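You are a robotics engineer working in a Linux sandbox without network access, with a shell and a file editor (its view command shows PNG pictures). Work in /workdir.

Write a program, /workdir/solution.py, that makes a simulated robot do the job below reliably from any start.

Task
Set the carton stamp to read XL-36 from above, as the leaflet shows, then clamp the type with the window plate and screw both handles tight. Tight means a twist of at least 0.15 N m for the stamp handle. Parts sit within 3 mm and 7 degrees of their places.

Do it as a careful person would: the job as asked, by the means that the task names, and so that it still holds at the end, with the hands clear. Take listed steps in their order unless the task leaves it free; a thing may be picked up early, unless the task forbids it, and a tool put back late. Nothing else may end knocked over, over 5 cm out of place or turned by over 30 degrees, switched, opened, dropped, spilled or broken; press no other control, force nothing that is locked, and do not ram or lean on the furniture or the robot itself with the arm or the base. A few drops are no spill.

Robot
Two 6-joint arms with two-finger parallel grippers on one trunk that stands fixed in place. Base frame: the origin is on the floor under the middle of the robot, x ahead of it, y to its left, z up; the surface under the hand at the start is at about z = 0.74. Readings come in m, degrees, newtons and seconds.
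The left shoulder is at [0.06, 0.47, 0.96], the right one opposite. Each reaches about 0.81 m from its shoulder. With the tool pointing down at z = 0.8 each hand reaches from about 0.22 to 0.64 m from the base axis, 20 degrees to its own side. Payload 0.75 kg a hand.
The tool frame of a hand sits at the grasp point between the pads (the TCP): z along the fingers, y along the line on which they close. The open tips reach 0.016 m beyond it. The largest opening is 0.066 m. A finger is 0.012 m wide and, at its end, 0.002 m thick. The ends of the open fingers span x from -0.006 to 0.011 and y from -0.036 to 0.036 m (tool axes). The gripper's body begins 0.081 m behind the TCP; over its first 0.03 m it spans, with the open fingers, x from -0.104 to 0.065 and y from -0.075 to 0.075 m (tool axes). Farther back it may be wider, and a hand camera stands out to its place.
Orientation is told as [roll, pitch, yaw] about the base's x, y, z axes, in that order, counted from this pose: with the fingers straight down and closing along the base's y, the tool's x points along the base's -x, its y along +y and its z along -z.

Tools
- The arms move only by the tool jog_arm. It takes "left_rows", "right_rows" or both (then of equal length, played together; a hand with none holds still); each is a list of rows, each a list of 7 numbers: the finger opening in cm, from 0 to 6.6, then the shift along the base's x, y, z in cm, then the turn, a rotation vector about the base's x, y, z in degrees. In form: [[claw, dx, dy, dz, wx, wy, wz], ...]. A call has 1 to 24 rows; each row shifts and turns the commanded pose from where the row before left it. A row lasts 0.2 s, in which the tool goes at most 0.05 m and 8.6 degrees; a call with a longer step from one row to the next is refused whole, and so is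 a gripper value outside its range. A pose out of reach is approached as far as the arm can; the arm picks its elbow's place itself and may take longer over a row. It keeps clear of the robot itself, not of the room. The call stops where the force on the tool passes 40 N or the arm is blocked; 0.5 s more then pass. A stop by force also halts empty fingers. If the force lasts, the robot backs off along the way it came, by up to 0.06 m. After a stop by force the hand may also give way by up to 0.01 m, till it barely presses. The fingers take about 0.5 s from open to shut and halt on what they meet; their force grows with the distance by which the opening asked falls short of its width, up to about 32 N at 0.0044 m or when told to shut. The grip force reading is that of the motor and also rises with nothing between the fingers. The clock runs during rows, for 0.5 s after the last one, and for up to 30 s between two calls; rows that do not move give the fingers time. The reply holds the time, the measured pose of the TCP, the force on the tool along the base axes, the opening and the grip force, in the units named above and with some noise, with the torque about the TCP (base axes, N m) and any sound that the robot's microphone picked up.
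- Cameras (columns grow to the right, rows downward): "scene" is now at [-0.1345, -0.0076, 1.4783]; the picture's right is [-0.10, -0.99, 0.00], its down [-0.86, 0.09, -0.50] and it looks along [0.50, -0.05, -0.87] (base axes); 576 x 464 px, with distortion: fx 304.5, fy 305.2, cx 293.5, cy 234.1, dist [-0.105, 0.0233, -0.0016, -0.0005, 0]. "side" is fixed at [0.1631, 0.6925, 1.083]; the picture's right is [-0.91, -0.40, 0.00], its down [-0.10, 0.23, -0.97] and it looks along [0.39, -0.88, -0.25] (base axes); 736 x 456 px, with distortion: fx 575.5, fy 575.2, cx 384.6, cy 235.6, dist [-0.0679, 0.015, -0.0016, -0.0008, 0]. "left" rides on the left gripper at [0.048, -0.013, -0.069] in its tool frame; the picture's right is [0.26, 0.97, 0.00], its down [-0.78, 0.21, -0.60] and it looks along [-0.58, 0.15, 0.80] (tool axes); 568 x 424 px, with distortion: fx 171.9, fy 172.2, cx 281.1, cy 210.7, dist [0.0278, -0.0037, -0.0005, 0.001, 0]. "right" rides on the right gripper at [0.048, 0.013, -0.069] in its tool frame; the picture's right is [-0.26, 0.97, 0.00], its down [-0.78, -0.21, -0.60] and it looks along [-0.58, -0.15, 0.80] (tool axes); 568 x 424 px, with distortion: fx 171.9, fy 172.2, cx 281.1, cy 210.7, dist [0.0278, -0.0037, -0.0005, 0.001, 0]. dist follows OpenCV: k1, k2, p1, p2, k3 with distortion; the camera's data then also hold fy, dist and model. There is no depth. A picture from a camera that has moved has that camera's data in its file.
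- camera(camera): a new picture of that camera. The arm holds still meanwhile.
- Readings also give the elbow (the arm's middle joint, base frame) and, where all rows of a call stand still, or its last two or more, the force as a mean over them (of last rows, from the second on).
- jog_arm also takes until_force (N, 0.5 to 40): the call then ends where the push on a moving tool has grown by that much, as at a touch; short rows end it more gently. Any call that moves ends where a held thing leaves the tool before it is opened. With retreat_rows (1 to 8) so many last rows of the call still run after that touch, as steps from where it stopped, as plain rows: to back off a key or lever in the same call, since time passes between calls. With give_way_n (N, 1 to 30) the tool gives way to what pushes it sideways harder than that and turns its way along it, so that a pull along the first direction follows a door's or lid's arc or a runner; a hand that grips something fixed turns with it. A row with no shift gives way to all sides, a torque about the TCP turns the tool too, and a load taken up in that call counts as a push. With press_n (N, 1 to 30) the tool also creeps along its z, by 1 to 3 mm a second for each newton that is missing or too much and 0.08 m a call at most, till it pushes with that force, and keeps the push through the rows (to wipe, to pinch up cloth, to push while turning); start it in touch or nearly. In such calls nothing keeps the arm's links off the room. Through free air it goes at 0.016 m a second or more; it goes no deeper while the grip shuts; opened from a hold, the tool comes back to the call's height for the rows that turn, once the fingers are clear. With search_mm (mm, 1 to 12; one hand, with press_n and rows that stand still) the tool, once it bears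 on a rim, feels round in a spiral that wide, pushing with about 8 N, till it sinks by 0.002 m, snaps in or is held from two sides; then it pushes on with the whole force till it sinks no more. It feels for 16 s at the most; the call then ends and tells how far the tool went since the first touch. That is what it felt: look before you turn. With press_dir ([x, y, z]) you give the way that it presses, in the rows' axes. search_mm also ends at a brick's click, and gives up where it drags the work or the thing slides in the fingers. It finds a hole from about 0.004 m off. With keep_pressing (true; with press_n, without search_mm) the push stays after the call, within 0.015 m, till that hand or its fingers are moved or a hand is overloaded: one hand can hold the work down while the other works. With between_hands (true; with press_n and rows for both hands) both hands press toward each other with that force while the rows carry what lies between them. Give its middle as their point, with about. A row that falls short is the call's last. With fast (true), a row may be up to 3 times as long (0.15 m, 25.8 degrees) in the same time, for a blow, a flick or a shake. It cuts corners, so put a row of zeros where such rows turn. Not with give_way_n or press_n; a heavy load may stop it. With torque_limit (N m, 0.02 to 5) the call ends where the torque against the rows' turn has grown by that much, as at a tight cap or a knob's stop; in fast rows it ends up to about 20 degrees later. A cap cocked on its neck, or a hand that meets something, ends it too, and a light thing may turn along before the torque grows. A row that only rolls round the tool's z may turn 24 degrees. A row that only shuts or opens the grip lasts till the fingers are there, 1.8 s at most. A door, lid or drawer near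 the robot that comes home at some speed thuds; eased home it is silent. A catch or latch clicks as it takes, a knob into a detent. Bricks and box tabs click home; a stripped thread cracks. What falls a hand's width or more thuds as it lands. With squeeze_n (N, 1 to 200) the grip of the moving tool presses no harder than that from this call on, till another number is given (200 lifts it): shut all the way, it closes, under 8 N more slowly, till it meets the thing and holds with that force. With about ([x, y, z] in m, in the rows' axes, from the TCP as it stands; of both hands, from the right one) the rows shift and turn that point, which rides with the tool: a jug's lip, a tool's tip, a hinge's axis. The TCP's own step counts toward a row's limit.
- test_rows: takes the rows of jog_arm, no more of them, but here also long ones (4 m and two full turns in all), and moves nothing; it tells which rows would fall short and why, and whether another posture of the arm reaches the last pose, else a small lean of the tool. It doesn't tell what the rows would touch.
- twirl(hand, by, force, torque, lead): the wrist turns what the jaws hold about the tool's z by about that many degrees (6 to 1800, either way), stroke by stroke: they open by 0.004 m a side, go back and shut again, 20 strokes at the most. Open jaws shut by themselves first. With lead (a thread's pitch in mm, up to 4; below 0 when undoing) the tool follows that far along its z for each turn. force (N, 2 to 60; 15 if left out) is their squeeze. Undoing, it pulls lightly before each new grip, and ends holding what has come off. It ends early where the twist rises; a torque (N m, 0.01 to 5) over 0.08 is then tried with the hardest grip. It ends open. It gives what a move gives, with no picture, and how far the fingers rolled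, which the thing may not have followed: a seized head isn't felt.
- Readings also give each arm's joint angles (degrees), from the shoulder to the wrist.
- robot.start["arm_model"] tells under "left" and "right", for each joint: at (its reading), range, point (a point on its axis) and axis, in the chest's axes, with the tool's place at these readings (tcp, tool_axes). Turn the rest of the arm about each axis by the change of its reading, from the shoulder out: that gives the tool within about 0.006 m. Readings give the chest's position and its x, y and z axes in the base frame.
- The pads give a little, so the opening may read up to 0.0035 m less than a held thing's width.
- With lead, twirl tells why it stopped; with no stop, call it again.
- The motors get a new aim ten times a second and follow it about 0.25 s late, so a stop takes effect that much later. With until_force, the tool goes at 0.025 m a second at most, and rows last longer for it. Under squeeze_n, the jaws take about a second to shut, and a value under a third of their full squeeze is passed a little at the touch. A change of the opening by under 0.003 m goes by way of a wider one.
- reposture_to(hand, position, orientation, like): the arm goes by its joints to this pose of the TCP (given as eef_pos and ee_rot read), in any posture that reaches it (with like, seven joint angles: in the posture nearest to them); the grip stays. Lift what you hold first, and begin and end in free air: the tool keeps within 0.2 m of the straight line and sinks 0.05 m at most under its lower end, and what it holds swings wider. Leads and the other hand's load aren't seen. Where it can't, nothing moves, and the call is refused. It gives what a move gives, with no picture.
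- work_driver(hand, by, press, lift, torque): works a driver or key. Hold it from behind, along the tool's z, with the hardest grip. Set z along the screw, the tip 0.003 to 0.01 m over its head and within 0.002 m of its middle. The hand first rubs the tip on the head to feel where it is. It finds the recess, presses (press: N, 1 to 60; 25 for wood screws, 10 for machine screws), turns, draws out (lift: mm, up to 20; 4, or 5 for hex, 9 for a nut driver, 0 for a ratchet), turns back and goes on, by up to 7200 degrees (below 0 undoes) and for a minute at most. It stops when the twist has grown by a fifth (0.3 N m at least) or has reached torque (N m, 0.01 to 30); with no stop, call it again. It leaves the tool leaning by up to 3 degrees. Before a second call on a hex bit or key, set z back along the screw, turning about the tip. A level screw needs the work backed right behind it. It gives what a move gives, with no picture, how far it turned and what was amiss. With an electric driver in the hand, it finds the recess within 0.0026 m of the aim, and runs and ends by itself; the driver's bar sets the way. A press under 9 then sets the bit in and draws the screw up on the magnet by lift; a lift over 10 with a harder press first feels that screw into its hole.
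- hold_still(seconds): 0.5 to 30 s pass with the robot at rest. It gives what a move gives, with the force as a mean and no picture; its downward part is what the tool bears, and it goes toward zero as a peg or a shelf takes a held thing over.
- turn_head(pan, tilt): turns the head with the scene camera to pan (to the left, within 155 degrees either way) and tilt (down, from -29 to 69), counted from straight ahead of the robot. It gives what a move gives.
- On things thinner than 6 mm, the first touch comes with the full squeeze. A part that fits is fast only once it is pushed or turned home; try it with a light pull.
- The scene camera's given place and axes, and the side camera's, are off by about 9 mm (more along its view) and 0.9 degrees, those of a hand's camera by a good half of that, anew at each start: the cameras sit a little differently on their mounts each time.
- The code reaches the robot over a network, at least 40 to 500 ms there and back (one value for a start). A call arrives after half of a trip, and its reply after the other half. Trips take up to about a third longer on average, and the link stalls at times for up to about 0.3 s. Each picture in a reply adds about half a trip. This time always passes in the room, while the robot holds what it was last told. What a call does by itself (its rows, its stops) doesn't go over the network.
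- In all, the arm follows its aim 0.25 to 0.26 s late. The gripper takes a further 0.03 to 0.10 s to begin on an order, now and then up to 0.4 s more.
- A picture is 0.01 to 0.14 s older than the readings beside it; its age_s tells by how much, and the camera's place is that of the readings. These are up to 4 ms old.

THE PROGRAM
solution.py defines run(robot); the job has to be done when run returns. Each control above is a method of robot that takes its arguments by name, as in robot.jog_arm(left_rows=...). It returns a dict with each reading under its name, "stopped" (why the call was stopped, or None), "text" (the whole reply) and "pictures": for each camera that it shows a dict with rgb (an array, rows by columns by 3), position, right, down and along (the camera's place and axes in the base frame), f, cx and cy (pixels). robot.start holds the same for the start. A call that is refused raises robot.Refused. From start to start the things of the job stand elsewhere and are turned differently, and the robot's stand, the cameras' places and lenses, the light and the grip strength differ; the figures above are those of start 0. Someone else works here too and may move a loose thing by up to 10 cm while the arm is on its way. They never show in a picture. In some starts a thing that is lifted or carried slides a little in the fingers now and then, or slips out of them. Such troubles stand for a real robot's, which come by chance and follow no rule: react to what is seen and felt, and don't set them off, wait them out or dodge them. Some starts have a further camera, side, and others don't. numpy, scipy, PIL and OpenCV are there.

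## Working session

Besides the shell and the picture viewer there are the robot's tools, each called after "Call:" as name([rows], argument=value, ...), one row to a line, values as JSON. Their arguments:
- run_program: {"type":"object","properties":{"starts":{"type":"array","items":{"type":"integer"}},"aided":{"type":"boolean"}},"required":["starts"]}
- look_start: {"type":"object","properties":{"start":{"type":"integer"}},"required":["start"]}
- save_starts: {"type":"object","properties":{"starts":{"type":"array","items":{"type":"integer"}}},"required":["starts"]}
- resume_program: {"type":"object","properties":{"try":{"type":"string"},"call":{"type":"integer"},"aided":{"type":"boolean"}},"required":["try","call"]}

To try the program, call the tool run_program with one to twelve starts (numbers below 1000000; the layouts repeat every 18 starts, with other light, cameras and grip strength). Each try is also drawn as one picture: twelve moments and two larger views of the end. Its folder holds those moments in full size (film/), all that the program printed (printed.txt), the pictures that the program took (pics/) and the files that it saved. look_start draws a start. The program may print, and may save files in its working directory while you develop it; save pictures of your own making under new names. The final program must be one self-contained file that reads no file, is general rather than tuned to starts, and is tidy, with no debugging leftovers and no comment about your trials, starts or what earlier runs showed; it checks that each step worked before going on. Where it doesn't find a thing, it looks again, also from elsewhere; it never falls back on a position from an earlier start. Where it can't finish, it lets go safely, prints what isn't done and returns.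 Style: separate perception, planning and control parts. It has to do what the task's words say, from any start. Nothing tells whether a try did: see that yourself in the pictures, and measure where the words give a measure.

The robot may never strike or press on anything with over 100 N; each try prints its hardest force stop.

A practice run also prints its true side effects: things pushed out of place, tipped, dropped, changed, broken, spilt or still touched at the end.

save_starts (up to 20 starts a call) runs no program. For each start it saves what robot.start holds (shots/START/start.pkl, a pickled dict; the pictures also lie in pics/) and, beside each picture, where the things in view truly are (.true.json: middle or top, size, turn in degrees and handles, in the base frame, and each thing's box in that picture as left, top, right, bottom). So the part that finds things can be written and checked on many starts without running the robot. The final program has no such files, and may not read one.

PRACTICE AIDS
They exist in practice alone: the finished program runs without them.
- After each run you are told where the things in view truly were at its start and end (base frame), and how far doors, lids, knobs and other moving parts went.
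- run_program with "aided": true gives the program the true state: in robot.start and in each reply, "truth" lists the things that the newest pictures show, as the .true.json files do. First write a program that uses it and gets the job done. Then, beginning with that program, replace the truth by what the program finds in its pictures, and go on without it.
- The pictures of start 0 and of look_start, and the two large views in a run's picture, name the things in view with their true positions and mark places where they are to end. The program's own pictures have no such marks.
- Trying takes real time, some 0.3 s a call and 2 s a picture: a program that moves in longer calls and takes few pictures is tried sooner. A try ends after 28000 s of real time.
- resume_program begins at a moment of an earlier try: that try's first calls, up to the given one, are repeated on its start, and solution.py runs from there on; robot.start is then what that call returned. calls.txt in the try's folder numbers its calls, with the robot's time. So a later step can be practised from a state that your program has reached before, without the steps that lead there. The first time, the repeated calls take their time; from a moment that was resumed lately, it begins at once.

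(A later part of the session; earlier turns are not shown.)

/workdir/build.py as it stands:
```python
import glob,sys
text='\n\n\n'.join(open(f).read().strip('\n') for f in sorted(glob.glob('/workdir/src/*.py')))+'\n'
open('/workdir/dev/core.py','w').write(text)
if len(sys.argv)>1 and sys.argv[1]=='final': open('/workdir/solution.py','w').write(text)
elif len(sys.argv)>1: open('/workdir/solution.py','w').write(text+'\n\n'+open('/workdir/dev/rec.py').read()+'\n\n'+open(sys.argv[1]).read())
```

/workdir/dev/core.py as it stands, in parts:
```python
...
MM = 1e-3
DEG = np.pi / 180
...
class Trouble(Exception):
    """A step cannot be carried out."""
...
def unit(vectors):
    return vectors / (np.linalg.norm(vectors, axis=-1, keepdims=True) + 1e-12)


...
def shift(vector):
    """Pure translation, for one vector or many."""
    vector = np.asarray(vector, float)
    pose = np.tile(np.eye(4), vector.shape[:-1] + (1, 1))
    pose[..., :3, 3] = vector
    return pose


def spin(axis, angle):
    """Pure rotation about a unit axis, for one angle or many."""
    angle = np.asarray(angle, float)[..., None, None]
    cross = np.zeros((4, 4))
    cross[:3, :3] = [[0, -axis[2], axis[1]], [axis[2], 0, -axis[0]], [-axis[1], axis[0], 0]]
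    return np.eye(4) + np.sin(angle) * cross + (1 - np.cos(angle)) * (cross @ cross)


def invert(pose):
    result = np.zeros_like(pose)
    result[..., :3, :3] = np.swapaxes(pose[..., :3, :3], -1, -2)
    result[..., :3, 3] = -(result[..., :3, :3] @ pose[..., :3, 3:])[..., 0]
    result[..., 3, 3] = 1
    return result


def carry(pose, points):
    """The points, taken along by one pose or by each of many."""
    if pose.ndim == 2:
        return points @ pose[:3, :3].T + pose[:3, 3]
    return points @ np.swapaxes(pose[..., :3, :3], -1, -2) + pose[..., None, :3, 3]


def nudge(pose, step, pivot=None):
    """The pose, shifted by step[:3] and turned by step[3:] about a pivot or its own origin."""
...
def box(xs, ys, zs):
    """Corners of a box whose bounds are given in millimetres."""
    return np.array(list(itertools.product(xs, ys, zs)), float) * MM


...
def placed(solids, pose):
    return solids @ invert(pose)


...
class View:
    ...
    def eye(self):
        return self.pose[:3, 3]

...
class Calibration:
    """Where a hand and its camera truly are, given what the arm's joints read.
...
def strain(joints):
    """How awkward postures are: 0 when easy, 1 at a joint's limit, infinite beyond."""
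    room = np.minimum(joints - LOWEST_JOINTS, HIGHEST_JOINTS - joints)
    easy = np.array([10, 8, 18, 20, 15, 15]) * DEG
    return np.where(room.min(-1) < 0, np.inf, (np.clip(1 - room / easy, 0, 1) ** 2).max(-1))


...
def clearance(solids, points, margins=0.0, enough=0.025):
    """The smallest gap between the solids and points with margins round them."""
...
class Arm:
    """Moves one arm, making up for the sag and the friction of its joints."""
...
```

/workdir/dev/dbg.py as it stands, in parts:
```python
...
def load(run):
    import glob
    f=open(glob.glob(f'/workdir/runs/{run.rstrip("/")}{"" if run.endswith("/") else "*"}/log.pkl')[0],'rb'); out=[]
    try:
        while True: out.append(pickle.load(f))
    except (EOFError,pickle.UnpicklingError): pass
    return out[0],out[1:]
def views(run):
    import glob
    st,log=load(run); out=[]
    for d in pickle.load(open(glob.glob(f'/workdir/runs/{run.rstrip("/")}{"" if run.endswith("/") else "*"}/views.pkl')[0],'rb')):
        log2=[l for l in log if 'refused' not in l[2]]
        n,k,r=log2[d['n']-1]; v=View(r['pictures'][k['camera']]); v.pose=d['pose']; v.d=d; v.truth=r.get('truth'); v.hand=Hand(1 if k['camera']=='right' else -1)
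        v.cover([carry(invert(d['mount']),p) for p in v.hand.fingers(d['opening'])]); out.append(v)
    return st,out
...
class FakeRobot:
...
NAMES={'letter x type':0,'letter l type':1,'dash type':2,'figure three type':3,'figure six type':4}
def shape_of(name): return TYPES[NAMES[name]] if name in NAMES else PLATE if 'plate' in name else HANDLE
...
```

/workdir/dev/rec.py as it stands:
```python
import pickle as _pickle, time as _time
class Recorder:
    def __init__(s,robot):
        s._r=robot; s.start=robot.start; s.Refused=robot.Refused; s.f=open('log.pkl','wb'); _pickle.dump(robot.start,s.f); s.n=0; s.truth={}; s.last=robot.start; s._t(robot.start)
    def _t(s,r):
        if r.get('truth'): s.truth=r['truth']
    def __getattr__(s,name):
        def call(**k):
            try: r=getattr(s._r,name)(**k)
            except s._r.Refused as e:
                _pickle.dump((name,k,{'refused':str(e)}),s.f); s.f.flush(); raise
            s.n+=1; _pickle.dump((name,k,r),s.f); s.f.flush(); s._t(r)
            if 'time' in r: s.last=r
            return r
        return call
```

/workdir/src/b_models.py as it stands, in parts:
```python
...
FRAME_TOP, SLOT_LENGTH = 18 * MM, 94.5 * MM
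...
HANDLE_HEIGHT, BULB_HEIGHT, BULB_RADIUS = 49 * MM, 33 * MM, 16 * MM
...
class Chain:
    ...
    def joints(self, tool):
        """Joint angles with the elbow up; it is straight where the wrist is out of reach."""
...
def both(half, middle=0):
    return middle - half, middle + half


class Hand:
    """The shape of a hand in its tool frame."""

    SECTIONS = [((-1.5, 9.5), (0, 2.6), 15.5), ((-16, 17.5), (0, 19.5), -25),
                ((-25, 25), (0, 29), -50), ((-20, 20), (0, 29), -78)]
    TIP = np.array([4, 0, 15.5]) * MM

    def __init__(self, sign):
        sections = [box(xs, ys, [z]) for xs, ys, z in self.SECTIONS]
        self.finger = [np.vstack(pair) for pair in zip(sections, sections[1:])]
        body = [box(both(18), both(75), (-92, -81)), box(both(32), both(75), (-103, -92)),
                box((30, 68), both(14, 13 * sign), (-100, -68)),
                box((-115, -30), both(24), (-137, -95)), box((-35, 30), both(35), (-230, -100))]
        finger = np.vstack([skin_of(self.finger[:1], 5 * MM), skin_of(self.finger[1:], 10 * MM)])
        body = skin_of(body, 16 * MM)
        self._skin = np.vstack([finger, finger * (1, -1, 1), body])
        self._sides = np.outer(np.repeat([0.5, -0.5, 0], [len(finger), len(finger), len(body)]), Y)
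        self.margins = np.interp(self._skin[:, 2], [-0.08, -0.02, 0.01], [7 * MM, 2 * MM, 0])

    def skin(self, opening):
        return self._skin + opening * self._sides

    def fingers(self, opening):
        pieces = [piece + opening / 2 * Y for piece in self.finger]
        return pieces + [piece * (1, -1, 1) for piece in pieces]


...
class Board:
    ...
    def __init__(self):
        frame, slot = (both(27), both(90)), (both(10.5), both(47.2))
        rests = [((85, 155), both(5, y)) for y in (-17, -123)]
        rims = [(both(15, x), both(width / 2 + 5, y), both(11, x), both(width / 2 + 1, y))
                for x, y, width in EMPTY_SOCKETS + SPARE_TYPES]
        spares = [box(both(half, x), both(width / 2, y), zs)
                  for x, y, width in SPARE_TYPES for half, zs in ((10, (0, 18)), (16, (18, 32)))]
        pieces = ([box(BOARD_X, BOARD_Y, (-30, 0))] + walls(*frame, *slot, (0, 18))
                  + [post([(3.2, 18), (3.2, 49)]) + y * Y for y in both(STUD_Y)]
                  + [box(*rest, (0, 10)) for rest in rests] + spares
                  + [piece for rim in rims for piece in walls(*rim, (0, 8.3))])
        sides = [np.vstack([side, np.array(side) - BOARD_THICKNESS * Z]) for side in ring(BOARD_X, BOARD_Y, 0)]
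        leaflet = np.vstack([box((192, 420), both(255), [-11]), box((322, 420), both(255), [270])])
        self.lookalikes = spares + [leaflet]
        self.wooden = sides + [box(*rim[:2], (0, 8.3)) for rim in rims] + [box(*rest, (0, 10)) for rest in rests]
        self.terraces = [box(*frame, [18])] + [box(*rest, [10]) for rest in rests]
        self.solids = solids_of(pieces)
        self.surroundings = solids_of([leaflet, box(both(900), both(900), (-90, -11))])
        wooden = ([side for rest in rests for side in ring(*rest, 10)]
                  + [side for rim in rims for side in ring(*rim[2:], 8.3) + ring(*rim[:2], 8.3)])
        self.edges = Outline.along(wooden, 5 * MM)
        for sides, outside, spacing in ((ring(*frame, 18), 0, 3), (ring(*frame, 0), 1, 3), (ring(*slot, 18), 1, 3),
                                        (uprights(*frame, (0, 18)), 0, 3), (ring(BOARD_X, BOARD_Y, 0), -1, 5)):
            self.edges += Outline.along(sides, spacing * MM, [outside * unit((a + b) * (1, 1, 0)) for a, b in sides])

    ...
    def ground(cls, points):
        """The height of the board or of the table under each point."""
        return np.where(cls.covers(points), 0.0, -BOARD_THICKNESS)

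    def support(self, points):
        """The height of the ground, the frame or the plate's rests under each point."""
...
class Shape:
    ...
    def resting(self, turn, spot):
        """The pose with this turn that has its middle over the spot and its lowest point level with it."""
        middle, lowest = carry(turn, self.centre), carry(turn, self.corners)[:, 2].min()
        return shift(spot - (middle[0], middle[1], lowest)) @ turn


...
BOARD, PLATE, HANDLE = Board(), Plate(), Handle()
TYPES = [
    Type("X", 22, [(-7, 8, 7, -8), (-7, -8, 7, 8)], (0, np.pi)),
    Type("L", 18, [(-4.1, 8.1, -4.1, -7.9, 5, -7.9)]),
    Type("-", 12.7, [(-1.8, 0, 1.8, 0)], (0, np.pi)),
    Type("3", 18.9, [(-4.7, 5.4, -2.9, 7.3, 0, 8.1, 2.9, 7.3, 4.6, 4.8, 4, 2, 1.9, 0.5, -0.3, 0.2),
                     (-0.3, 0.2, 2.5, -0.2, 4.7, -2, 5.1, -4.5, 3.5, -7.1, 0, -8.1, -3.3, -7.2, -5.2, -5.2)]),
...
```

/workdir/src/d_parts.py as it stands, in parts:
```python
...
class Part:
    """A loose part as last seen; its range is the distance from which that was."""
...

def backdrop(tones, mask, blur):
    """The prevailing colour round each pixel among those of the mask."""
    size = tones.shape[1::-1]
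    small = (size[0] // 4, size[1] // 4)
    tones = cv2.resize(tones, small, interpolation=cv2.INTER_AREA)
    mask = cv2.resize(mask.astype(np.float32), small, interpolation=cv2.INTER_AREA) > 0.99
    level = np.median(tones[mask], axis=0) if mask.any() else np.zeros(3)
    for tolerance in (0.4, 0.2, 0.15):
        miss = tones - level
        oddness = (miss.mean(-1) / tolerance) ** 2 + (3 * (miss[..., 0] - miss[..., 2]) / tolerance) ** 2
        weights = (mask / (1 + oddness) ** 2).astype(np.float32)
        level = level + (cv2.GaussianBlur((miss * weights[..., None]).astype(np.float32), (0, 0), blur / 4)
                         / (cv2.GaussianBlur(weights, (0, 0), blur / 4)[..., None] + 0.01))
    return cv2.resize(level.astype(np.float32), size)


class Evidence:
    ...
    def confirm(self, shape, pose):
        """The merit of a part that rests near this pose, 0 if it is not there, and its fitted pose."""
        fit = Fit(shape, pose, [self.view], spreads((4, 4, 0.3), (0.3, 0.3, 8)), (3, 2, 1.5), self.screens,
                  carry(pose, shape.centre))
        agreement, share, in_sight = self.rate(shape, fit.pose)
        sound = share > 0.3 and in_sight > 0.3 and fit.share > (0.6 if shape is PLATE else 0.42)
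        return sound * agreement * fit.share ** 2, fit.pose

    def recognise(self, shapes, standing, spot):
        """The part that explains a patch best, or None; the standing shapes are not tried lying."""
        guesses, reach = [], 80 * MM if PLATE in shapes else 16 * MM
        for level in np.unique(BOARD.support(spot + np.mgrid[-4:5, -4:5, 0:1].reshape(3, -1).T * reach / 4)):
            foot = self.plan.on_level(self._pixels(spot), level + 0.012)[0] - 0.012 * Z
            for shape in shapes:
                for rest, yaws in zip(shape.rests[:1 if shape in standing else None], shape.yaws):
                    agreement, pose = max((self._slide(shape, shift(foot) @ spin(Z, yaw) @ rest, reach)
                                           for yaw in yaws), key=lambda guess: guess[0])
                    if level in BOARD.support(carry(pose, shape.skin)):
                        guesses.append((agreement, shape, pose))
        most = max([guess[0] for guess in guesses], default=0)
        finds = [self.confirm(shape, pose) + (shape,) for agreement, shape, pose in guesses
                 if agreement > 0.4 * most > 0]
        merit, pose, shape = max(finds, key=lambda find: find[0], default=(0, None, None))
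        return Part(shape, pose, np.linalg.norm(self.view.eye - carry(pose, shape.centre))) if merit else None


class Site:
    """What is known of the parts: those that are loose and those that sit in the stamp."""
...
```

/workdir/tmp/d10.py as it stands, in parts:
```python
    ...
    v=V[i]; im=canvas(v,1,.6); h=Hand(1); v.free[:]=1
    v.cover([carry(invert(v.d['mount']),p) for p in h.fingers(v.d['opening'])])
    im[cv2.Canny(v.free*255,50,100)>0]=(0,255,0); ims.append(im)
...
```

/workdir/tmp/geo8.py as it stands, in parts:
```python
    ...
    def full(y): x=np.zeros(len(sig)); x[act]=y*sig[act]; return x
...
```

View /workdir/tmp/a.png

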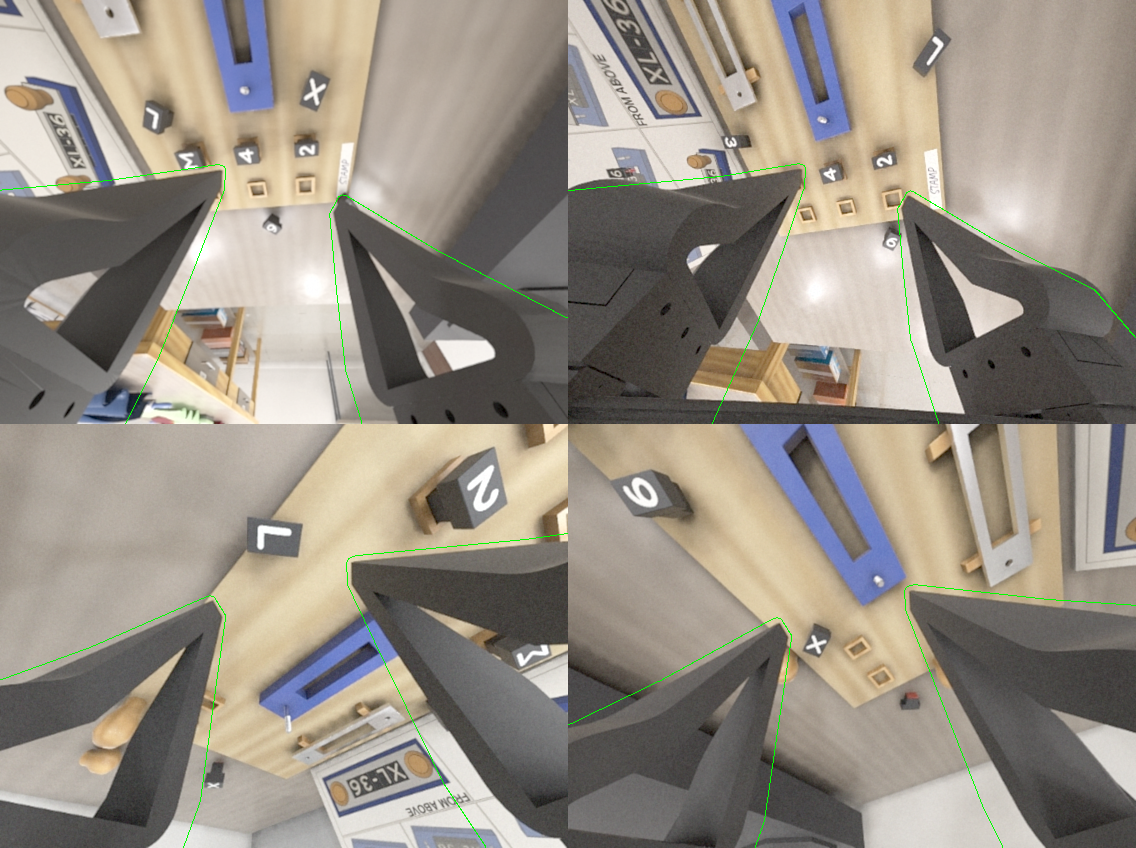

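```bash
cd /workdir && python - <<'EOF'
s=open('/workdir/src/b_models.py').read()
s=s.replace('''((-16, 17.5), (0, 19.5), -25),
                ((-25, 25), (0, 29), -50), ((-20, 20), (0, 29), -78)]''','''((-16, 17.5), (0, 19.5), -25),
                ((-25, 28), (0, 31), -48), ((-20, 22), (0, 31), -78)]''')
s=s.replace('''    def fingers(self, opening):
        pieces = [piece + opening / 2 * Y for piece in self.finger]
        return pieces + [piece * (1, -1, 1) for piece in pieces]
''','''    def in_sight(self, opening):
        """The pieces that the hand's own camera sees: the fingers and their rail."""
        pieces = [piece + opening / 2 * Y for piece in self.finger]
        return pieces + [piece * (1, -1, 1) for piece in pieces] + [box((-40, -5), both(80), (-100, -75))]
''')
s=s.replace('''        self.margins = np.interp(self._skin[:, 2], [-0.08, -0.02, 0.01], [7 * MM, 2 * MM, 0])
''','''        self.margins = np.interp(self._skin[:, 2], [-0.08, -0.02, 0.01], [7 * MM, 2 * MM, 0])
        self.extremes = ConvexHull(self._skin[:, ::2]).vertices
''')
s=s.replace("self.lookalikes = spares + [leaflet]","self.lookalikes = spares + [leaflet, box(*slot, [18])]")
open('/workdir/src/b_models.py','w').write(s)
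s=open('/workdir/src/d_parts.py').read()
s=s.replace('''        sound = share > 0.3 and in_sight > 0.3 and fit.share > (0.6 if shape is PLATE else 0.42)
''','''        sound = (share > 0.3 and in_sight > 0.3 and fit.share > (0.6 if shape is PLATE else 0.42)
                 and abs(sinking(shape, fit.pose)) < 3 * MM)
''')
s=s.replace('''def backdrop(''','''def sinking(shape, pose):
    """How deep a part in this pose would lie in what supports it; negative if it floats."""
    points = carry(pose, shape.skin)
    points -= 2.5 * MM * unit((points - carry(pose, shape.centre)) * (1, 1, 0))
    return (BOARD.support(points) - points[:, 2]).max()


def backdrop(''')
s=s.replace("if level in BOARD.support(carry(pose, shape.skin)):","if sinking(shape, pose) > -3 * MM:")
open('/workdir/src/d_parts.py','w').write(s)
EOF
sed -i 's/hand\.fingers(/hand.in_sight(/; s/h\.fingers(/h.in_sight(/' dev/*.py tmp/d*.py
cat > src/f_planner.py <<'EOF'
# ======================================================================================
# Planning: grasps, regrasps and turning strokes
# ======================================================================================

STEEPEST_TILT = 63 * DEG
FINGER_ROOM = 10 * MM


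class Move:
    """One pick and place. The grasp is the tool's pose in the frame of the part."""

    def __init__(self, arm, grasp, width, source, target, final):
        self.arm, self.grasp, self.width = arm, grasp, width
        self.source, self.target, self.final = source, target, final


def grasps_of(shape):
    """Tool poses all round each grip of a shape, in its frame, and the width held in each."""
    grasps, widths, angles = [], [], np.arange(0, 360, 5) * DEG
    for (axis, point, width, overreach), sign in itertools.product(shape.grips, (1, -1)):
        across, square = np.roll(axis, -1), np.eye(4)
        square[:3, :3] = np.c_[across, sign * axis, np.cross(across, sign * axis)]
        grasps.append(shift(point) @ spin(axis, angles) @ square @ shift(overreach * Z - Hand.TIP))
        widths.append(np.full(len(angles), width))
    return np.concatenate(grasps), np.concatenate(widths)


def reach_costs(arm, shape, poses, grasps, skew=4 * DEG):
    """How awkward each grasp is for an arm with the part in each pose; infinite if it can't be."""
    ups = poses[:, 2, :3]
    usable = (ups @ grasps[:, :3, 2].T < -np.cos(STEEPEST_TILT)) & (abs(ups @ grasps[:, :3, 1].T) < np.sin(skew))
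    rows, columns = np.nonzero(usable)
    tools = poses[rows] @ grasps[columns]
    extremes = arm.hand.extremes
    lowest = (tools[:, 2, :3] @ arm.hand.skin(0)[extremes].T + tools[:, 2, 3:] - arm.hand.margins[extremes]).min(1)
    room = lowest - carry(poses, shape.corners)[..., 2].min(-1)[rows]
    costs = np.full(usable.shape, np.inf)
    costs[rows, columns] = np.where(room > 0.3 * MM, 4 * strain(arm.calibration.joints(tools))
                                    + 2 * (1 + tools[:, 2, 2]) + 0.3 * abs(tools[:, 2, 1]) / skew, np.inf)
    return costs


def crowding(arm, solids, tool, opening):
    """The cost of having the hand this close to the solids; infinite if it touches them."""
    room = clearance(solids, carry(tool, arm.hand.skin(opening)), arm.hand.margins, 8 * MM)
    return np.inf if room < 0.3 * MM else 2 * (1 - room / (8 * MM)) ** 2


def resting_places(part, others, turns):
    """Poses with each of the turns, at all yaws, on the free spots in front of the stamp."""
    spots = np.mgrid[-0.26:-0.05:0.038, -0.24:0.3:0.045, 0:1].reshape(3, -1).T
    spots[:, 2] = BOARD.ground(spots)
    radius = np.linalg.norm(part.shape.corners - part.shape.centre, axis=1).max() + 14 * MM
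    rim = spin(Z, np.arange(12) * 30 * DEG)[:, :3, 0] * radius
    patch = np.vstack([0 * Z, rim / 2, rim]) + 5 * MM * Z
    spots = [spot for spot in spots
             if (BOARD.ground(spot + patch) == spot[2]).all() and clearance(others, spot + patch) > 4 * MM]
    return np.array([shift(spot) @ spin(Z, yaw) @ part.shape.resting(turn, 0 * Z) for spot in spots
                     for turn in turns for yaw in np.arange(0, 360, 15) * DEG]).reshape(-1, 4, 4)


class Transfer:
    """Finds the cheapest chain of picks and places that takes a part to its goal.

    Without a goal the part is just put somewhere else. Only a part that stands goes to its goal.
    """

    def __init__(self, arms, site, part, goal, avoided=()):
        self.arms, self.part, self.others = arms, part, site.solids(without=part)
        shape = part.shape
        self.grasps, self.widths = grasps_of(shape)
        slews = np.array([0, 10, -10, 20, -20]) * DEG
        alike = shape.turns if part.stands and shape is HANDLE else [0]
        sources = [nudge(part.pose, np.r_[0 * Z, slew * Z], part.centre) @ spin(Z, turn)
                   for slew in slews for turn in alike]
        turns = [np.eye(4)] if part.stands else [np.eye(4), part.pose - shift(part.pose[:3, 3]) + np.eye(4)]
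        stops = resting_places(part, self.others, turns)
        goals = np.zeros((0, 4, 4)) if goal is None else goal @ spin(Z, shape.turns)
        self.poses = np.concatenate([sources, stops, goals])
        self.kinds = np.repeat(["source", "stop", "goal"], [len(sources), len(stops), len(goals)])
        self.costs = np.hstack([reach_costs(arm, shape, self.poses, self.grasps) for arm in arms])
        self.costs[:len(sources)] += np.repeat((slews / (10 * DEG)) ** 2 + 2 * (slews != 0), len(alike))[:, None]
        for arm, tool in avoided:
            miss = self.poses[:len(sources), None, :3, :3] @ self.grasps[:, :3, :3] - tool[:3, :3]
            self.costs[:len(sources)] += 4 * np.hstack([(other is arm) & (np.linalg.norm(miss, axis=(2, 3)) < 0.4)
                                                        for other in arms])
        places = self.poses[:, :3, 3]
        away = np.linalg.norm(places - part.centre, axis=1)
        if goal is None:
            self.ends = np.where((self.kinds == "stop") & (away > 0.08), 4 * away, np.inf)
        else:
            self.ends = np.where(self.kinds == "goal", 0, np.inf)
            camera_low = (goals[:, None, 2, :3] @ self.grasps[:, :3, 0].T)[:, 0] < 0
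            self.costs[self.kinds == "goal"] += (shape in TYPES) * 1.5 * np.tile(camera_low, len(arms))
            away += np.linalg.norm(places - goal[:3, 3], axis=1)
        self.tolls = np.where(self.kinds == "stop", 3 + 4 * away, np.where(self.kinds == "goal", 0, np.inf))
        self.checked = np.zeros(self.costs.shape, bool)

    def _chain(self):
        """The (pose, action, next pose) steps that are cheapest by the costs known so far."""
        remaining, stands = self.ends, self.poses[:, 2, 2] > np.cos(12 * DEG)
        stages = []
        for _ in range(1 if np.isfinite(self.ends[self.kinds == "stop"]).any() else 4):
            arrivals = self.costs + (remaining + self.tolls)[:, None]
            targets = np.array([arrivals[self.kinds != "goal"].argmin(0), arrivals.argmin(0)])
            totals = self.costs + arrivals[targets, np.arange(targets.shape[1])][stands.astype(int)]
            stages.append((totals.argmin(1), targets))
            remaining = np.minimum(totals.min(1), self.ends)
        pose = remaining[self.kinds == "source"].argmin()
        chain = []
        while np.isfinite(remaining[pose]) and not np.isfinite(self.ends[pose]):
            actions, targets = stages.pop()
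            chain.append((pose, actions[pose], targets[int(stands[pose]), actions[pose]]))
            pose = chain[-1][2]
        return chain

    def _check(self, pose, action):
        arm, index = self.arms[action // len(self.grasps)], action % len(self.grasps)
        tool, width = self.poses[pose] @ self.grasps[index], self.widths[index]
        itself = placed(self.part.shape.bulk, self.part.pose if self.kinds[pose] == "source" else self.poses[pose])
        solids = np.concatenate([self.others, itself]) if self.part.shape is PLATE else self.others
        self.costs[pose, action] += crowding(arm, solids, tool, width + FINGER_ROOM)
        if self.kinds[pose] == "goal":
            self.costs[pose, action] += min(crowding(arm, self.others, tool, width - 3 * MM), 6)
        self.checked[pose, action] = True

    def first_move(self):
        """The first move of the cheapest chain that is clear of everything; or None."""
        for _ in range(60):
            chain = self._chain()
            if not chain:
                return None
            touched = [(pose, action) for source, action, target in chain for pose in (source, target)]
            if all(self.checked[entry] for entry in touched):
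                source, action, target = chain[0]
                index = action % len(self.grasps)
                self.found = chain
                return Move(self.arms[action // len(self.grasps)], self.grasps[index], self.widths[index],
                            self.poses[source], self.poses[target], self.kinds[target] == "goal")
            for pose in {pose for pose, _ in touched}:
                for action in np.flatnonzero(np.isfinite(self.costs[pose]) & ~self.checked[pose]):
                    self._check(pose, action)
        return None


def plan_put_down(arm, site, part, grasp, width):
    """A free place where a held part can be set down, standing if that can be; or None."""
    others = site.solids()
    poses = resting_places(part, others, part.shape.rests)
    if not len(poses):
        return None
    costs = (reach_costs(arm, part.shape, poses, grasp[None], 20 * DEG)[:, 0] + 3 * (poses[:, 2, 2] < 0.9)
             + 4 * np.linalg.norm(poses[:, :3, 3] - part.centre, axis=1))
    for index in np.argsort(costs)[:200]:
        if costs[index] + crowding(arm, others, poses[index] @ grasp, width + FINGER_ROOM) < np.inf:
            return poses[index]
    return None


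def plan_stroke(arms, site, handle):
    """The arm and its tool poses, in the handle's frame, for the longest easy clockwise stroke."""
    others, turns = site.solids(without=handle), spin(Z, -np.arange(144) * 5 * DEG)
    grasps = grasps_of(HANDLE)[0]
    grasps = grasps[grasps[:, 2, 2] < -np.cos(41 * DEG)]
    strokes = []
    for arm in arms:
        for grasp, costs in zip(grasps, reach_costs(arm, HANDLE, handle.pose @ turns, grasps).T):
            tools = handle.pose @ turns @ grasp
            easy = [cost < 3.5 and crowding(arm, others, tool, 2 * BULB_RADIUS + FINGER_ROOM) < 0.5
                    for cost, tool in zip(costs[:72], tools)] * 2
            smooth = abs(np.diff(arm.calibration.joints(tools), axis=0)).max(1) < 13 * DEG
            first = 0
            for last in range(143):
                if not easy[last]:
                    first = last + 1
                elif not (smooth[last] and easy[last + 1]):
                    strokes.append((min(last - first, 50) * (2 - grasp[2, 2]) - costs[first:last + 1].mean(),
                                    arm, turns[first:last + 1] @ grasp))
                    first = last + 1
    _, arm, stroke = max(strokes, key=lambda stroke: stroke[0], default=(0, None, ()))
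    if len(stroke) < 7:
        raise Trouble("a handle cannot be turned")
    return arm, stroke
EOF
cat > tmp/p0.py <<'EOF'
import sys; sys.path.insert(0,'dev')
from dbg import *
import json,glob
def layout(s):
    T={}
    for f in glob.glob(f'/workdir/shots/{s}/pics/*.true.json'):
        d=json.load(open(f))
        for t in (d if isinstance(d,list) else d.get('things',d)): T[(t['name'],tuple(t['centre']))]=t
    T=list(T.values()); O=np.array([t for t in T if t['name']=='stamp frame'][0]['centre'])*[1,1,0]+[0,0,.751]
    st=pickle.load(open(f'/workdir/shots/{s}/start.pkl','rb')); arms=[Arm(FakeRobot(st),n) for n in('left','right')]
    for a in arms: a.calibration=Calibration(a.chain,shift(-O)@a.shoulder,a.mount)
    site=Site(shift(O))
    for t in T:
        if t['name'] in NAMES or 'handle' in t['name'] or 'plate' in t['name']:
            sh=shape_of(t['name']); c=np.array(t['centre'])-O; tilt=t.get('tilt',0)
            rest=sh.rests[{0:0,90:2 if sh is HANDLE else 1,78:1,68:3}[tilt]]
            spot=np.r_[c[:2],.01 if sh is PLATE else BOARD.ground(c)]
            site.loose.append(Part(sh,shift(spot)@spin(Z,t['yaw']*DEG+(np.pi/2 if sh is PLATE else 0))@rest,.15))
    return arms,site
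def goals():
    y=SLOT_LENGTH/2; G=[]
    for sh in TYPES: G.append((sh,shift([0,y-sh.width/2,0])@spin(Z,-np.pi/2))); y-=sh.width+.0002
    return G+[(PLATE,shift([0,0,.035]))]+[(HANDLE,shift([0,y,.043])) for y in(.07,-.07)]
def desc(T):
    out=''
    for a,b,c in T.found:
        g=T.grasps[b%len(T.grasps)]; t0,t1=T.poses[a]@g,T.poses[c]@g
        f=lambda t:'%d%s'%(round(np.degrees(np.arccos(-t[2,2]))),'h' if t[2,0]>0 else 'l')
        out+=f" {'LR'[b//len(T.grasps)]}{'XYZ'[abs(g[:3,1]).argmax()]}{f(t0)}({T.costs[a,b]:.1f})>{f(t1)}({T.costs[c,b]:.1f})"
    return out
if __name__=='__main__':
  for s in map(int,sys.argv[1:]):
    arms,site=layout(s); line=f'{s}:'; t=time.time()
    for sh,G in goals():
        p=[p for p in site.loose if p.shape is sh][0]; T=Transfer(arms,site,p,G); m=T.first_move()
        line+=f" |{sh.name[0]}"+('' if p.stands else '*')+(desc(T) if m else ' NONE')
        site.loose.remove(p); site.seated.append(Part(sh,G))
    for h in site.seated[-2:]:
        a,st=plan_stroke(arms,site,h); line+=f" |{a.name[0]} {5*len(st)-5}deg t{np.degrees(np.arccos(-st[0,2,2])):.0f}"
    print(line,'%.0fs'%(time.time()-t),flush=True)
EOF
python build.py; OMP_NUM_THREADS=1 python tmp/p0.py 0 3
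```

```text
0: |X LY25h(0.2)>25h(2.4) |L LY40l(1.1)>40l(0.5) RY30h(0.3)>30h(2.8) |- RY25h(0.2)>25h(2.8) |3 LX10h(0.0)>10h(0.0) RY20h(0.1)>20h(2.0) |6 LX10h(0.0)>10h(0.0) RY15h(0.1)>15h(1.6) |p RY25h(0.7)>25h(1.5) |h RY35l(0.4)>35l(0.4) |h RY10l(0.0)>10l(0.0) |l 135deg t30 |r 165deg t15 3s
3: |X RY10h(0.0)>10h(1.3) |L RY10h(0.0)>10h(1.4) |- RY10h(0.2)>10h(2.2) |3 NONE |6 LX20h(0.1)>20h(0.1) RY5h(0.0)>5h(1.1) |p RY10h(0.7)>10h(0.8) |h RY15l(0.1)>15l(0.1) |h* RY33l(1.4)>45h(0.6) RY5h(0.0)>5h(0.0) |r 135deg t30 |r 315deg t0 3s
```

```bash
cd /workdir && OMP_NUM_THREADS=1 python tmp/p0.py 1 2 4 5 6 7 8 9 10 11 12 13 14 15 16 17 | sed 's/([0-2]\.[0-9])//g'
```

```text
1: |X RY20h>20h |L LX20l>20l RY15h>15h |- RY15h>15h |3 LX10h>10h RY10h>10h |6 LX10h>10h RY10h>10h |p RY15h>15h |h RY25l>25l |h* NONE |l 100deg t35 |r 310deg t0 3s
2: |X RY10h>10h |L RY10h>10h |- RY5h>5h |3 LY30h>30h RY10h>10h |6 LY20l>20l RY5h>5h |p RY10h>10h |h RY15l>15l |h RY0l>0l |r 135deg t30 |r 315deg t0 3s
4: |X RY35h>35h(3.9) |L RX0h>0l RY30h>30h |- RY25h>25h |3 LY10l>10l RY20h>20h |6 RY15h>15h |p RY25h>25h |h RY35l>35l |h RY10h>10h |l 135deg t30 |r 165deg t15 2s
5: |X RY35h>35h(3.9) |L LY10l>10l RY30h>30h |-* RY40h>50l RY25h>25h |3 RY35h>35h(3.0) |6 LX10h>10h RY15h>15h |p RY25h>25h |h RY35l>35l |h RY10h>10h |l 135deg t30 |r 165deg t15 3s
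6: |X LY40l>40l(4.9) |L LX0h>0l RY30h>30h |- RY25h>25h |3 LX10h>10h RY20h>20h |6 LY10h>10h RY15h>15h |p RY25h>25h |h LY15l>15l |h RY10h>10h |l 135deg t30 |r 165deg t15 2s
7: |X RY25h>25h |L RY15l>15l(3.6) |-* RY30h>60l RY15h>15h |3 LX10h>10h RY10h>10h |6 RY15h>15h |p RY15h>15h |h RY25l>25l |h* RY38h>40l RY0l>0l |l 100deg t35 |r 310deg t0 3s
8: |X* RX33l>35h LY25h>25h |L* NONE |- RY25h>25h |3 LY50l(9.7)>50l RY20h>20h |6 LX5l>5l RY15h>15h |p RY25h>25h |h LY15l>15l |h RY10h>10h |l 135deg t30 |r 165deg t15 8s
9: |X RY35h>35h(3.9) |L LY40h(8.5)>40h RY30h>30h |- RY25h>25h |3 LX10h>10h RY20h>20h |6 LY10h>10h RY15h>15h |p RY25h>25h |h LY25l>25l |h RY10h>10h |l 135deg t30 |r 165deg t15 2s
10: |X RY40h>40h(3.7) |L* LY35h>55l RY30h>30h |- LY35h(4.2)>35h RY25h>25h |3 LY10l>10l RY20h>20h |6 RY15h>15h |p RY25h>25h |h RY35l>35l |h RY10h>10h |l 135deg t30 |r 165deg t15 3s
11: |X RY40h>40h(3.7) |L LX0h>0l RY30h>30h |- RY25h>25h |3 LX10h>10h RY20h>20h |6 LX10l>10l RY15h>15h |p RY25h>25h |h RY35l>35l |h RY10l>10l |l 135deg t30 |r 165deg t15 2s
12: |X LY30h>30h |L RY0l>0l RY30h>30h |- RY30h>30h |3 RY25h>25h |6 LY0l>0l RY15h>15h |p RY25h>25h |h LY15l>15l |h* RY48l>30h RY10l>10l |l 135deg t30 |r 165deg t15 2s
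13: |X* RX18h>50l RY20h>20h |L LX0h>0l RY15h>15h |- RY15h>15h |3 RY25h>25h |6 LX0h>0l RY5h>5h |p RY15h>15h |h LY25l>25l |h RY0l>0l |l 100deg t35 |r 310deg t0 2s
14: |X RY40h>40h(3.7) |L LX40l>40l RY30h>30h |- RY25l>25l(4.6) |3 RY20h>20h |6* LX38h>30l RY15h>15h |p RY25h>25h |h LY15h>15h |h RY10h>10h |l 135deg t30 |r 165deg t15 2s
15: |X RY40h>40h(3.7) |L LY25h>25h RY30h>30h |- RY25h>25h |3 RX40l>40l RY20h>20h |6 LX10h>10h RY15h>15h |p RY25h>25h |h* RY40h(3.6)>50l LY15h>15h |h RY10h>10h |l 135deg t30 |r 165deg t15 2s
16: |X RY40h>40h(3.7) |L LX25l>25l RY30h>30h |- RY25h>25h |3 LX0h>0l RY20h>20h |6 LY0l>0l RY15h>15h |p RY25h>25h |h LY15h>15h |h RY10h>10h |l 135deg t30 |r 165deg t15 3s
17: |X RY20h>20h |L LX10h>10h RY15h>15h |- RY15h>15h |3 LX10h>10h RY10h>10h |6* NONE |p RY15h>15h |h RY25l>25l |h RY0l>0l |l 100deg t35 |r 310deg t0 2s
```

```bash
cd /workdir && python - <<'EOF'
s=open('/workdir/src/f_planner.py').read()
a=s.index("        slews = np.array([0, 10, -10"); b=s.index("        turns = [np.eye(4)] if part.stands")
s=s[:a]+'''        if part.stands and shape is HANDLE:
            sources, slews = part.pose @ spin(Z, shape.turns), 0 * shape.turns
        else:
            slews = SLEWS[:1 if shape is PLATE else None]
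            sources = [nudge(part.pose, np.r_[0 * Z, slew * Z], part.centre) for slew in slews]
'''+s[b:]
s=s.replace('''np.repeat((slews / (10 * DEG)) ** 2 + 2 * (slews != 0), len(alike))[:, None]
''','''abs(slews[:, None]) / (4 * DEG)
        self.ready = self.poses[:, 2, 2] > np.cos(12 * DEG)
        self.ready[:len(sources)] &= slews == 0
''')
s=s.replace('''        remaining, stands = self.ends, self.poses[:, 2, 2] > np.cos(12 * DEG)
        stages = []
''','''        remaining, ready, stages = self.ends, self.ready.astype(int), []
''').replace("[stands.astype(int)]","[ready]").replace("targets[int(stands[pose]), actions[pose]]","targets[ready[pose], actions[pose]]")
s=s.replace('''FINGER_ROOM = 10 * MM
''','''FINGER_ROOM = 10 * MM
SLEWS = np.array([0, 10, -10, 20, -20, 30, -30, 40, -40, 55, -55, 70, -70, 85, -85]) * DEG
''')
s=s.replace('''        itself = placed(self.part.shape.bulk, self.part.pose if self.kinds[pose] == "source" else self.poses[pose])
        solids = np.concatenate([self.others, itself]) if self.part.shape is PLATE else self.others
        self.costs[pose, action] += crowding(arm, solids, tool, width + FINGER_ROOM)
''','''        solids, spanned = self.others, width
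        if self.part.shape is PLATE:
            solids = np.concatenate([solids, placed(PLATE.bulk, self.poses[pose])])
        elif self.kinds[pose] == "source":
            spanned = span(self.part, tool)
        self.costs[pose, action] += crowding(arm, solids, tool, spanned + FINGER_ROOM)
''')
s=s.replace('''def resting_places(''','''def span(part, tool):
    """How far the fingers must be apart to pass a part."""
    return 2 * abs(carry(invert(tool) @ part.pose, part.shape.corners)[:, 1]).max()


def resting_places(''')
open('/workdir/src/f_planner.py','w').write(s)
EOF
cat > tmp/p1.py <<'EOF'
import sys; sys.path.insert(0,'tmp')
from p0 import *
for s,name in ((1,'handle'),(3,'3'),(8,'L'),(17,'6'),(8,'X'),(15,'handle'),(7,'-'),(7,'handle')):
    arms,site=layout(s); p=sorted([p for p in site.loose if p.shape.name==name],key=lambda p:p.stands)[0]; G=[g for sh,g in goals() if sh is p.shape][0]; P0=p.pose; print(s,name,p.centre)
    for yaw in range(0,360 if not p.stands else 1,45):
        p.pose=nudge(P0,np.r_[0,0,0,0,0,yaw*DEG],p.centre); t=time.time(); T=Transfer(arms,site,p,G); m=T.first_move()
        print('  ',yaw,desc(T) if m else 'NONE',T.checked.sum(),'%.1fs'%(time.time()-t))
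EOF
python build.py; OMP_NUM_THREADS=1 python tmp/p1.py | sed 's/([0-2]\.[0-9])//g'
```

```text
1 handle [-0.23 -0.17  0.  ]
   0 NONE 3034 1.0s
   45  RY2h>2h RY38l>40h RY25l>25l 558 0.3s
   90 NONE 2952 0.9s
   135  RY38l>40h RY25l>25l 95 0.2s
   180  RY38l>40h RY25l>25l 95 0.2s
   225  RY33h>45l RY25l>25l 316 0.2s
   270  RY38h>40l RY25l>25l 92 0.2s
   315  RY23h>55l RY25l>25l 1242 0.5s
3 3 [0.16 0.06 0.02]
   0  RY55l(10.3)>55l RY0l>0l 192 0.3s
8 L [ 0.13  0.29 -0.  ]
   0 NONE 7332 4.0s
   45 NONE 7450 4.0s
   90  LY30h(5.5)>60l LX35h>35h 4558 2.5s
   135  LY30h>60l LX35h>35h 1546 1.2s
   180  LY30h>60l LX35h>35h 997 0.9s
   225  LY30h>60l LX35h>35h 1012 0.9s
   270 NONE 7522 4.0s
   315 NONE 7455 4.1s
17 6 [0.2  0.27 0.  ]
   0  LX47l(20.7)>47l RX33l>35h RY5h>5h 465 0.6s
   45  LX48l(15.1)>20h RY0l>0l 118 0.4s
   90  LX53l(3.0)>15h RY5h>5h 248 0.5s
   135  LX48l>20h RY0l>0l 196 0.4s
   180  LX48l(13.2)>20h RY0l>0l 317 0.5s
   225  LX52l(16.7)>52l RX33l>35h RY5h>5h 493 0.7s
   270  LX52l(4.6)>52l RX33l>35h RY5h>5h 493 0.7s
   315  LX42l(8.6)>42l RX33l>35h RY5h>5h 427 0.5s
8 X [-0.18 -0.1   0.  ]
   0  RX33l>35h LY25h>25h 739 0.7s
   45  RX43l>25h LY25h>25h 725 0.6s
   90  RX43h>25l LY25h>25h 435 0.5s
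   135  RX28h>40l LY25h>25h 869 0.7s
   180  RX33l>35h LY25h>25h 738 0.7s
   225  RX28h>40l LY25h>25h 424 0.5s
   270  RX18h>50l LY25h>25h 435 0.6s
   315  RX33h>35l LY25h>25h 411 0.5s
15 handle [-0.26 -0.09  0.  ]
   0  RY40h(3.1)>50l LY15h>15h 860 0.3s
   45  RY50l>40h LY15l>15l 181 0.2s
   90  RY45l>45h LY15h>15h 956 0.4s
   135  RY35h>55l LY15l>15l 672 0.3s
   180  RY40h>50l LY15h>15h 413 0.2s
   225  RY0l>0l LY50l>40h LY15l>15l 3723 1.1s
   270  RY0l>0l LY50l>40h LY15l>15l 3587 1.1s
   315  RY0h>0h LY50l>40h LY15l>15l 3506 1.1s
7 - [ 0.1  -0.28 -0.  ]
   0  RY30h>60l RX20h>20h 615 0.7s
   45  RY30h>60l RX20h>20h 614 0.7s
   90  RY30h>60l RX20h>20h 616 0.7s
   135 NONE 4659 3.4s
   180 NONE 4708 3.7s
   225 NONE 4695 3.5s
   270 NONE 4660 3.6s
   315  RY30h>60l RX20h>20h 615 0.7s
7 handle [-0.27 -0.26  0.  ]
   0  RY38h>40l RY25l>25l 90 0.2s
   45  RY38h>40l RY25l>25l 89 0.2s
   90  RY33h>45l RY25l>25l 256 0.2s
   135  RY38h>40l RY25l>25l 70 0.2s
   180  RY8l>8l RY38h>40l RY25l>25l 756 0.4s
   225  RY27h>27h RY38l>40h RY25l>25l 626 0.3s
   270  RY17h>17h RY38l>40h RY25l>25l 387 0.3s
   315  RY17h>17h RY38l>40h RY25l>25l 390 0.3s
```

```bash
cd /workdir && python - <<'EOF'
s=open('/workdir/src/f_planner.py').read()
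a=s.index("    extremes = arm.hand.extremes"); b=s.index("    return costs\n")
s=s[:a]+'''    extremes = carry(tools, arm.hand.skin(0)[arm.hand.extremes] * (1, 0, 1))
    room = (extremes[..., 2] - BOARD.ground(extremes) - arm.hand.margins[arm.hand.extremes]).min(1)
    tilts = np.arccos(np.clip(-tools[:, 2, 2], -1, 1))
    costs = np.full(usable.shape, np.inf)
    costs[rows, columns] = np.where(room > 0.3 * MM, 4 * strain(arm.calibration.joints(tools))
                                    + (tilts / (48 * DEG)) ** 3 + 0.3 * abs(tools[:, 2, 1]) / skew, np.inf)
'''+s[b:]
s=s.replace("def reach_costs(arm, shape, poses,","def reach_costs(arm, poses,").replace("reach_costs(arm, shape, self.poses","reach_costs(arm, self.poses").replace("reach_costs(arm, part.shape, poses","reach_costs(arm, poses").replace("reach_costs(arm, HANDLE, handle","reach_costs(arm, handle")
s=s.replace("for _ in range(60):","for _ in range(300):")
open('/workdir/src/f_planner.py','w').write(s)
EOF
python build.py; OMP_NUM_THREADS=1 python tmp/p1.py | sed 's/([0-2]\.[0-9])//g' | awk 'NR<=22 || NR>47 && NR<58'
```

```text
1 handle [-0.23 -0.17  0.  ]
   0  RY2l>2l RY38h>40l RY25l>25l 12648 3.0s
   45  RY2h>2h RY38l>40h RY25l>25l 497 0.3s
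   90  RY28h>50l RY25l>25l 4822 1.3s
   135  RY38l>40h RY25l>25l 95 0.2s
   180  RY38l>40h RY25l>25l 93 0.2s
   225  RY38h>40l RY25l>25l 75 0.2s
   270  RY38h>40l RY25l>25l 92 0.2s
   315  RY23h>55l RY25l>25l 4361 1.2s
3 3 [0.16 0.06 0.02]
   0  RY55l(11.0)>55l RY0l>0l 196 0.3s
8 L [ 0.13  0.29 -0.  ]
   0  LY15l>15l LY40h>50l RX30h>30h 10430 5.8s
   45  LZ15h>15h LY40h>50l RX30h>30h 13797 7.3s
   90  LY40h(5.9)>50l RX30h>30h 4014 2.3s
   135  LY40h>50l RX30h>30h 1016 1.0s
   180  LY30h>60l LX35h>35h 544 0.7s
   225  LY30h>60l LX35h>35h 557 0.7s
   270  LZ15l>15l LY40h>50l RX30h>30h 13543 7.5s
   315  LY15h>15h LY40h>50l RX30h>30h 10129 5.5s
17 6 [0.2  0.27 0.  ]
   0  LX47l(21.0)>47l RX33l>35h RY5h>5h 559 0.8s
7 - [ 0.1  -0.28 -0.  ]
   0  RY30h>60l RX20h>20h 632 0.9s
   45  RY50l>40h RX20h>20h 262 0.5s
   90  RY40l>50h RX20h>20h 266 0.5s
   135  RY0h>0h LY40h>50l RX20h>20h 21158 15.0s
   180 NONE 24026 17.4s
   225 NONE 24147 19.9s
   270  RY0h>0h LY40h>50l RX20h>20h 21496 18.6s
   315  RY40l>50h RX20h>20h 263 0.7s
7 handle [-0.27 -0.26  0.  ]
```

```bash
cd /workdir && python - <<'EOF'
s=open('/workdir/src/f_planner.py').read()
a=s.index("    extremes = carry(tools"); b=s.index("def span(")
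s=s[:a]+'''    tilts = np.arccos(np.clip(-tools[:, 2, 2], -1, 1))
    costs = np.full(usable.shape, np.inf)
    costs[rows, columns] = (4 * strain(arm.calibration.joints(tools)) + tightness(ground_room(arm.hand, tools))
                            + (tilts / (48 * DEG)) ** 3 + 0.3 * abs(tools[:, 2, 1]) / skew)
    return costs


def crowding(arm, solids, tool, opening):
    """The cost of having the hand this close to the solids, beyond that of the ground's nearness."""
    room = clearance(solids, carry(tool, arm.hand.skin(opening)), arm.hand.margins, 8 * MM)
    return max(tightness(room) - min(tightness(ground_room(arm.hand, tool)), 2), 0)


'''+s[b:]
s=s.replace('''def reach_costs(''','''def tightness(room):
    return np.where(room > 0.3 * MM, 2 * (1 - np.minimum(room / (8 * MM), 1)) ** 2, np.inf)


def ground_room(hand, tools):
    """How far the hand keeps above the board and the table."""
    extremes = carry(tools, hand.skin(0)[hand.extremes] * (1, 0, 1))
    return (extremes[..., 2] - BOARD.ground(extremes) - hand.margins[hand.extremes]).min(-1)


def reach_costs(''')
open('/workdir/src/f_planner.py','w').write(s)
EOF
python build.py; OMP_NUM_THREADS=1 python tmp/p1.py | sed 's/([0-2]\.[0-9])//g' | awk '{t=$NF+0; if (t>1.5 || /NONE/ || !/s$/) print}'
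```

```text
1 handle [-0.23 -0.17  0.  ]
3 3 [0.16 0.06 0.02]
8 L [ 0.13  0.29 -0.  ]
   0  LY15l>15l LY40h>50l RX30h>30h 2332 2.1s
   45  LZ15h>15h LY40h>50l RX30h>30h 2000 1.8s
   270  LZ15l>15l LY40h>50l RX30h>30h 2251 1.9s
   315  LY15h>15h LY40h>50l RX30h>30h 2217 2.0s
17 6 [0.2  0.27 0.  ]
8 X [-0.18 -0.1   0.  ]
15 handle [-0.26 -0.09  0.  ]
7 - [ 0.1  -0.28 -0.  ]
7 handle [-0.27 -0.26  0.  ]
```

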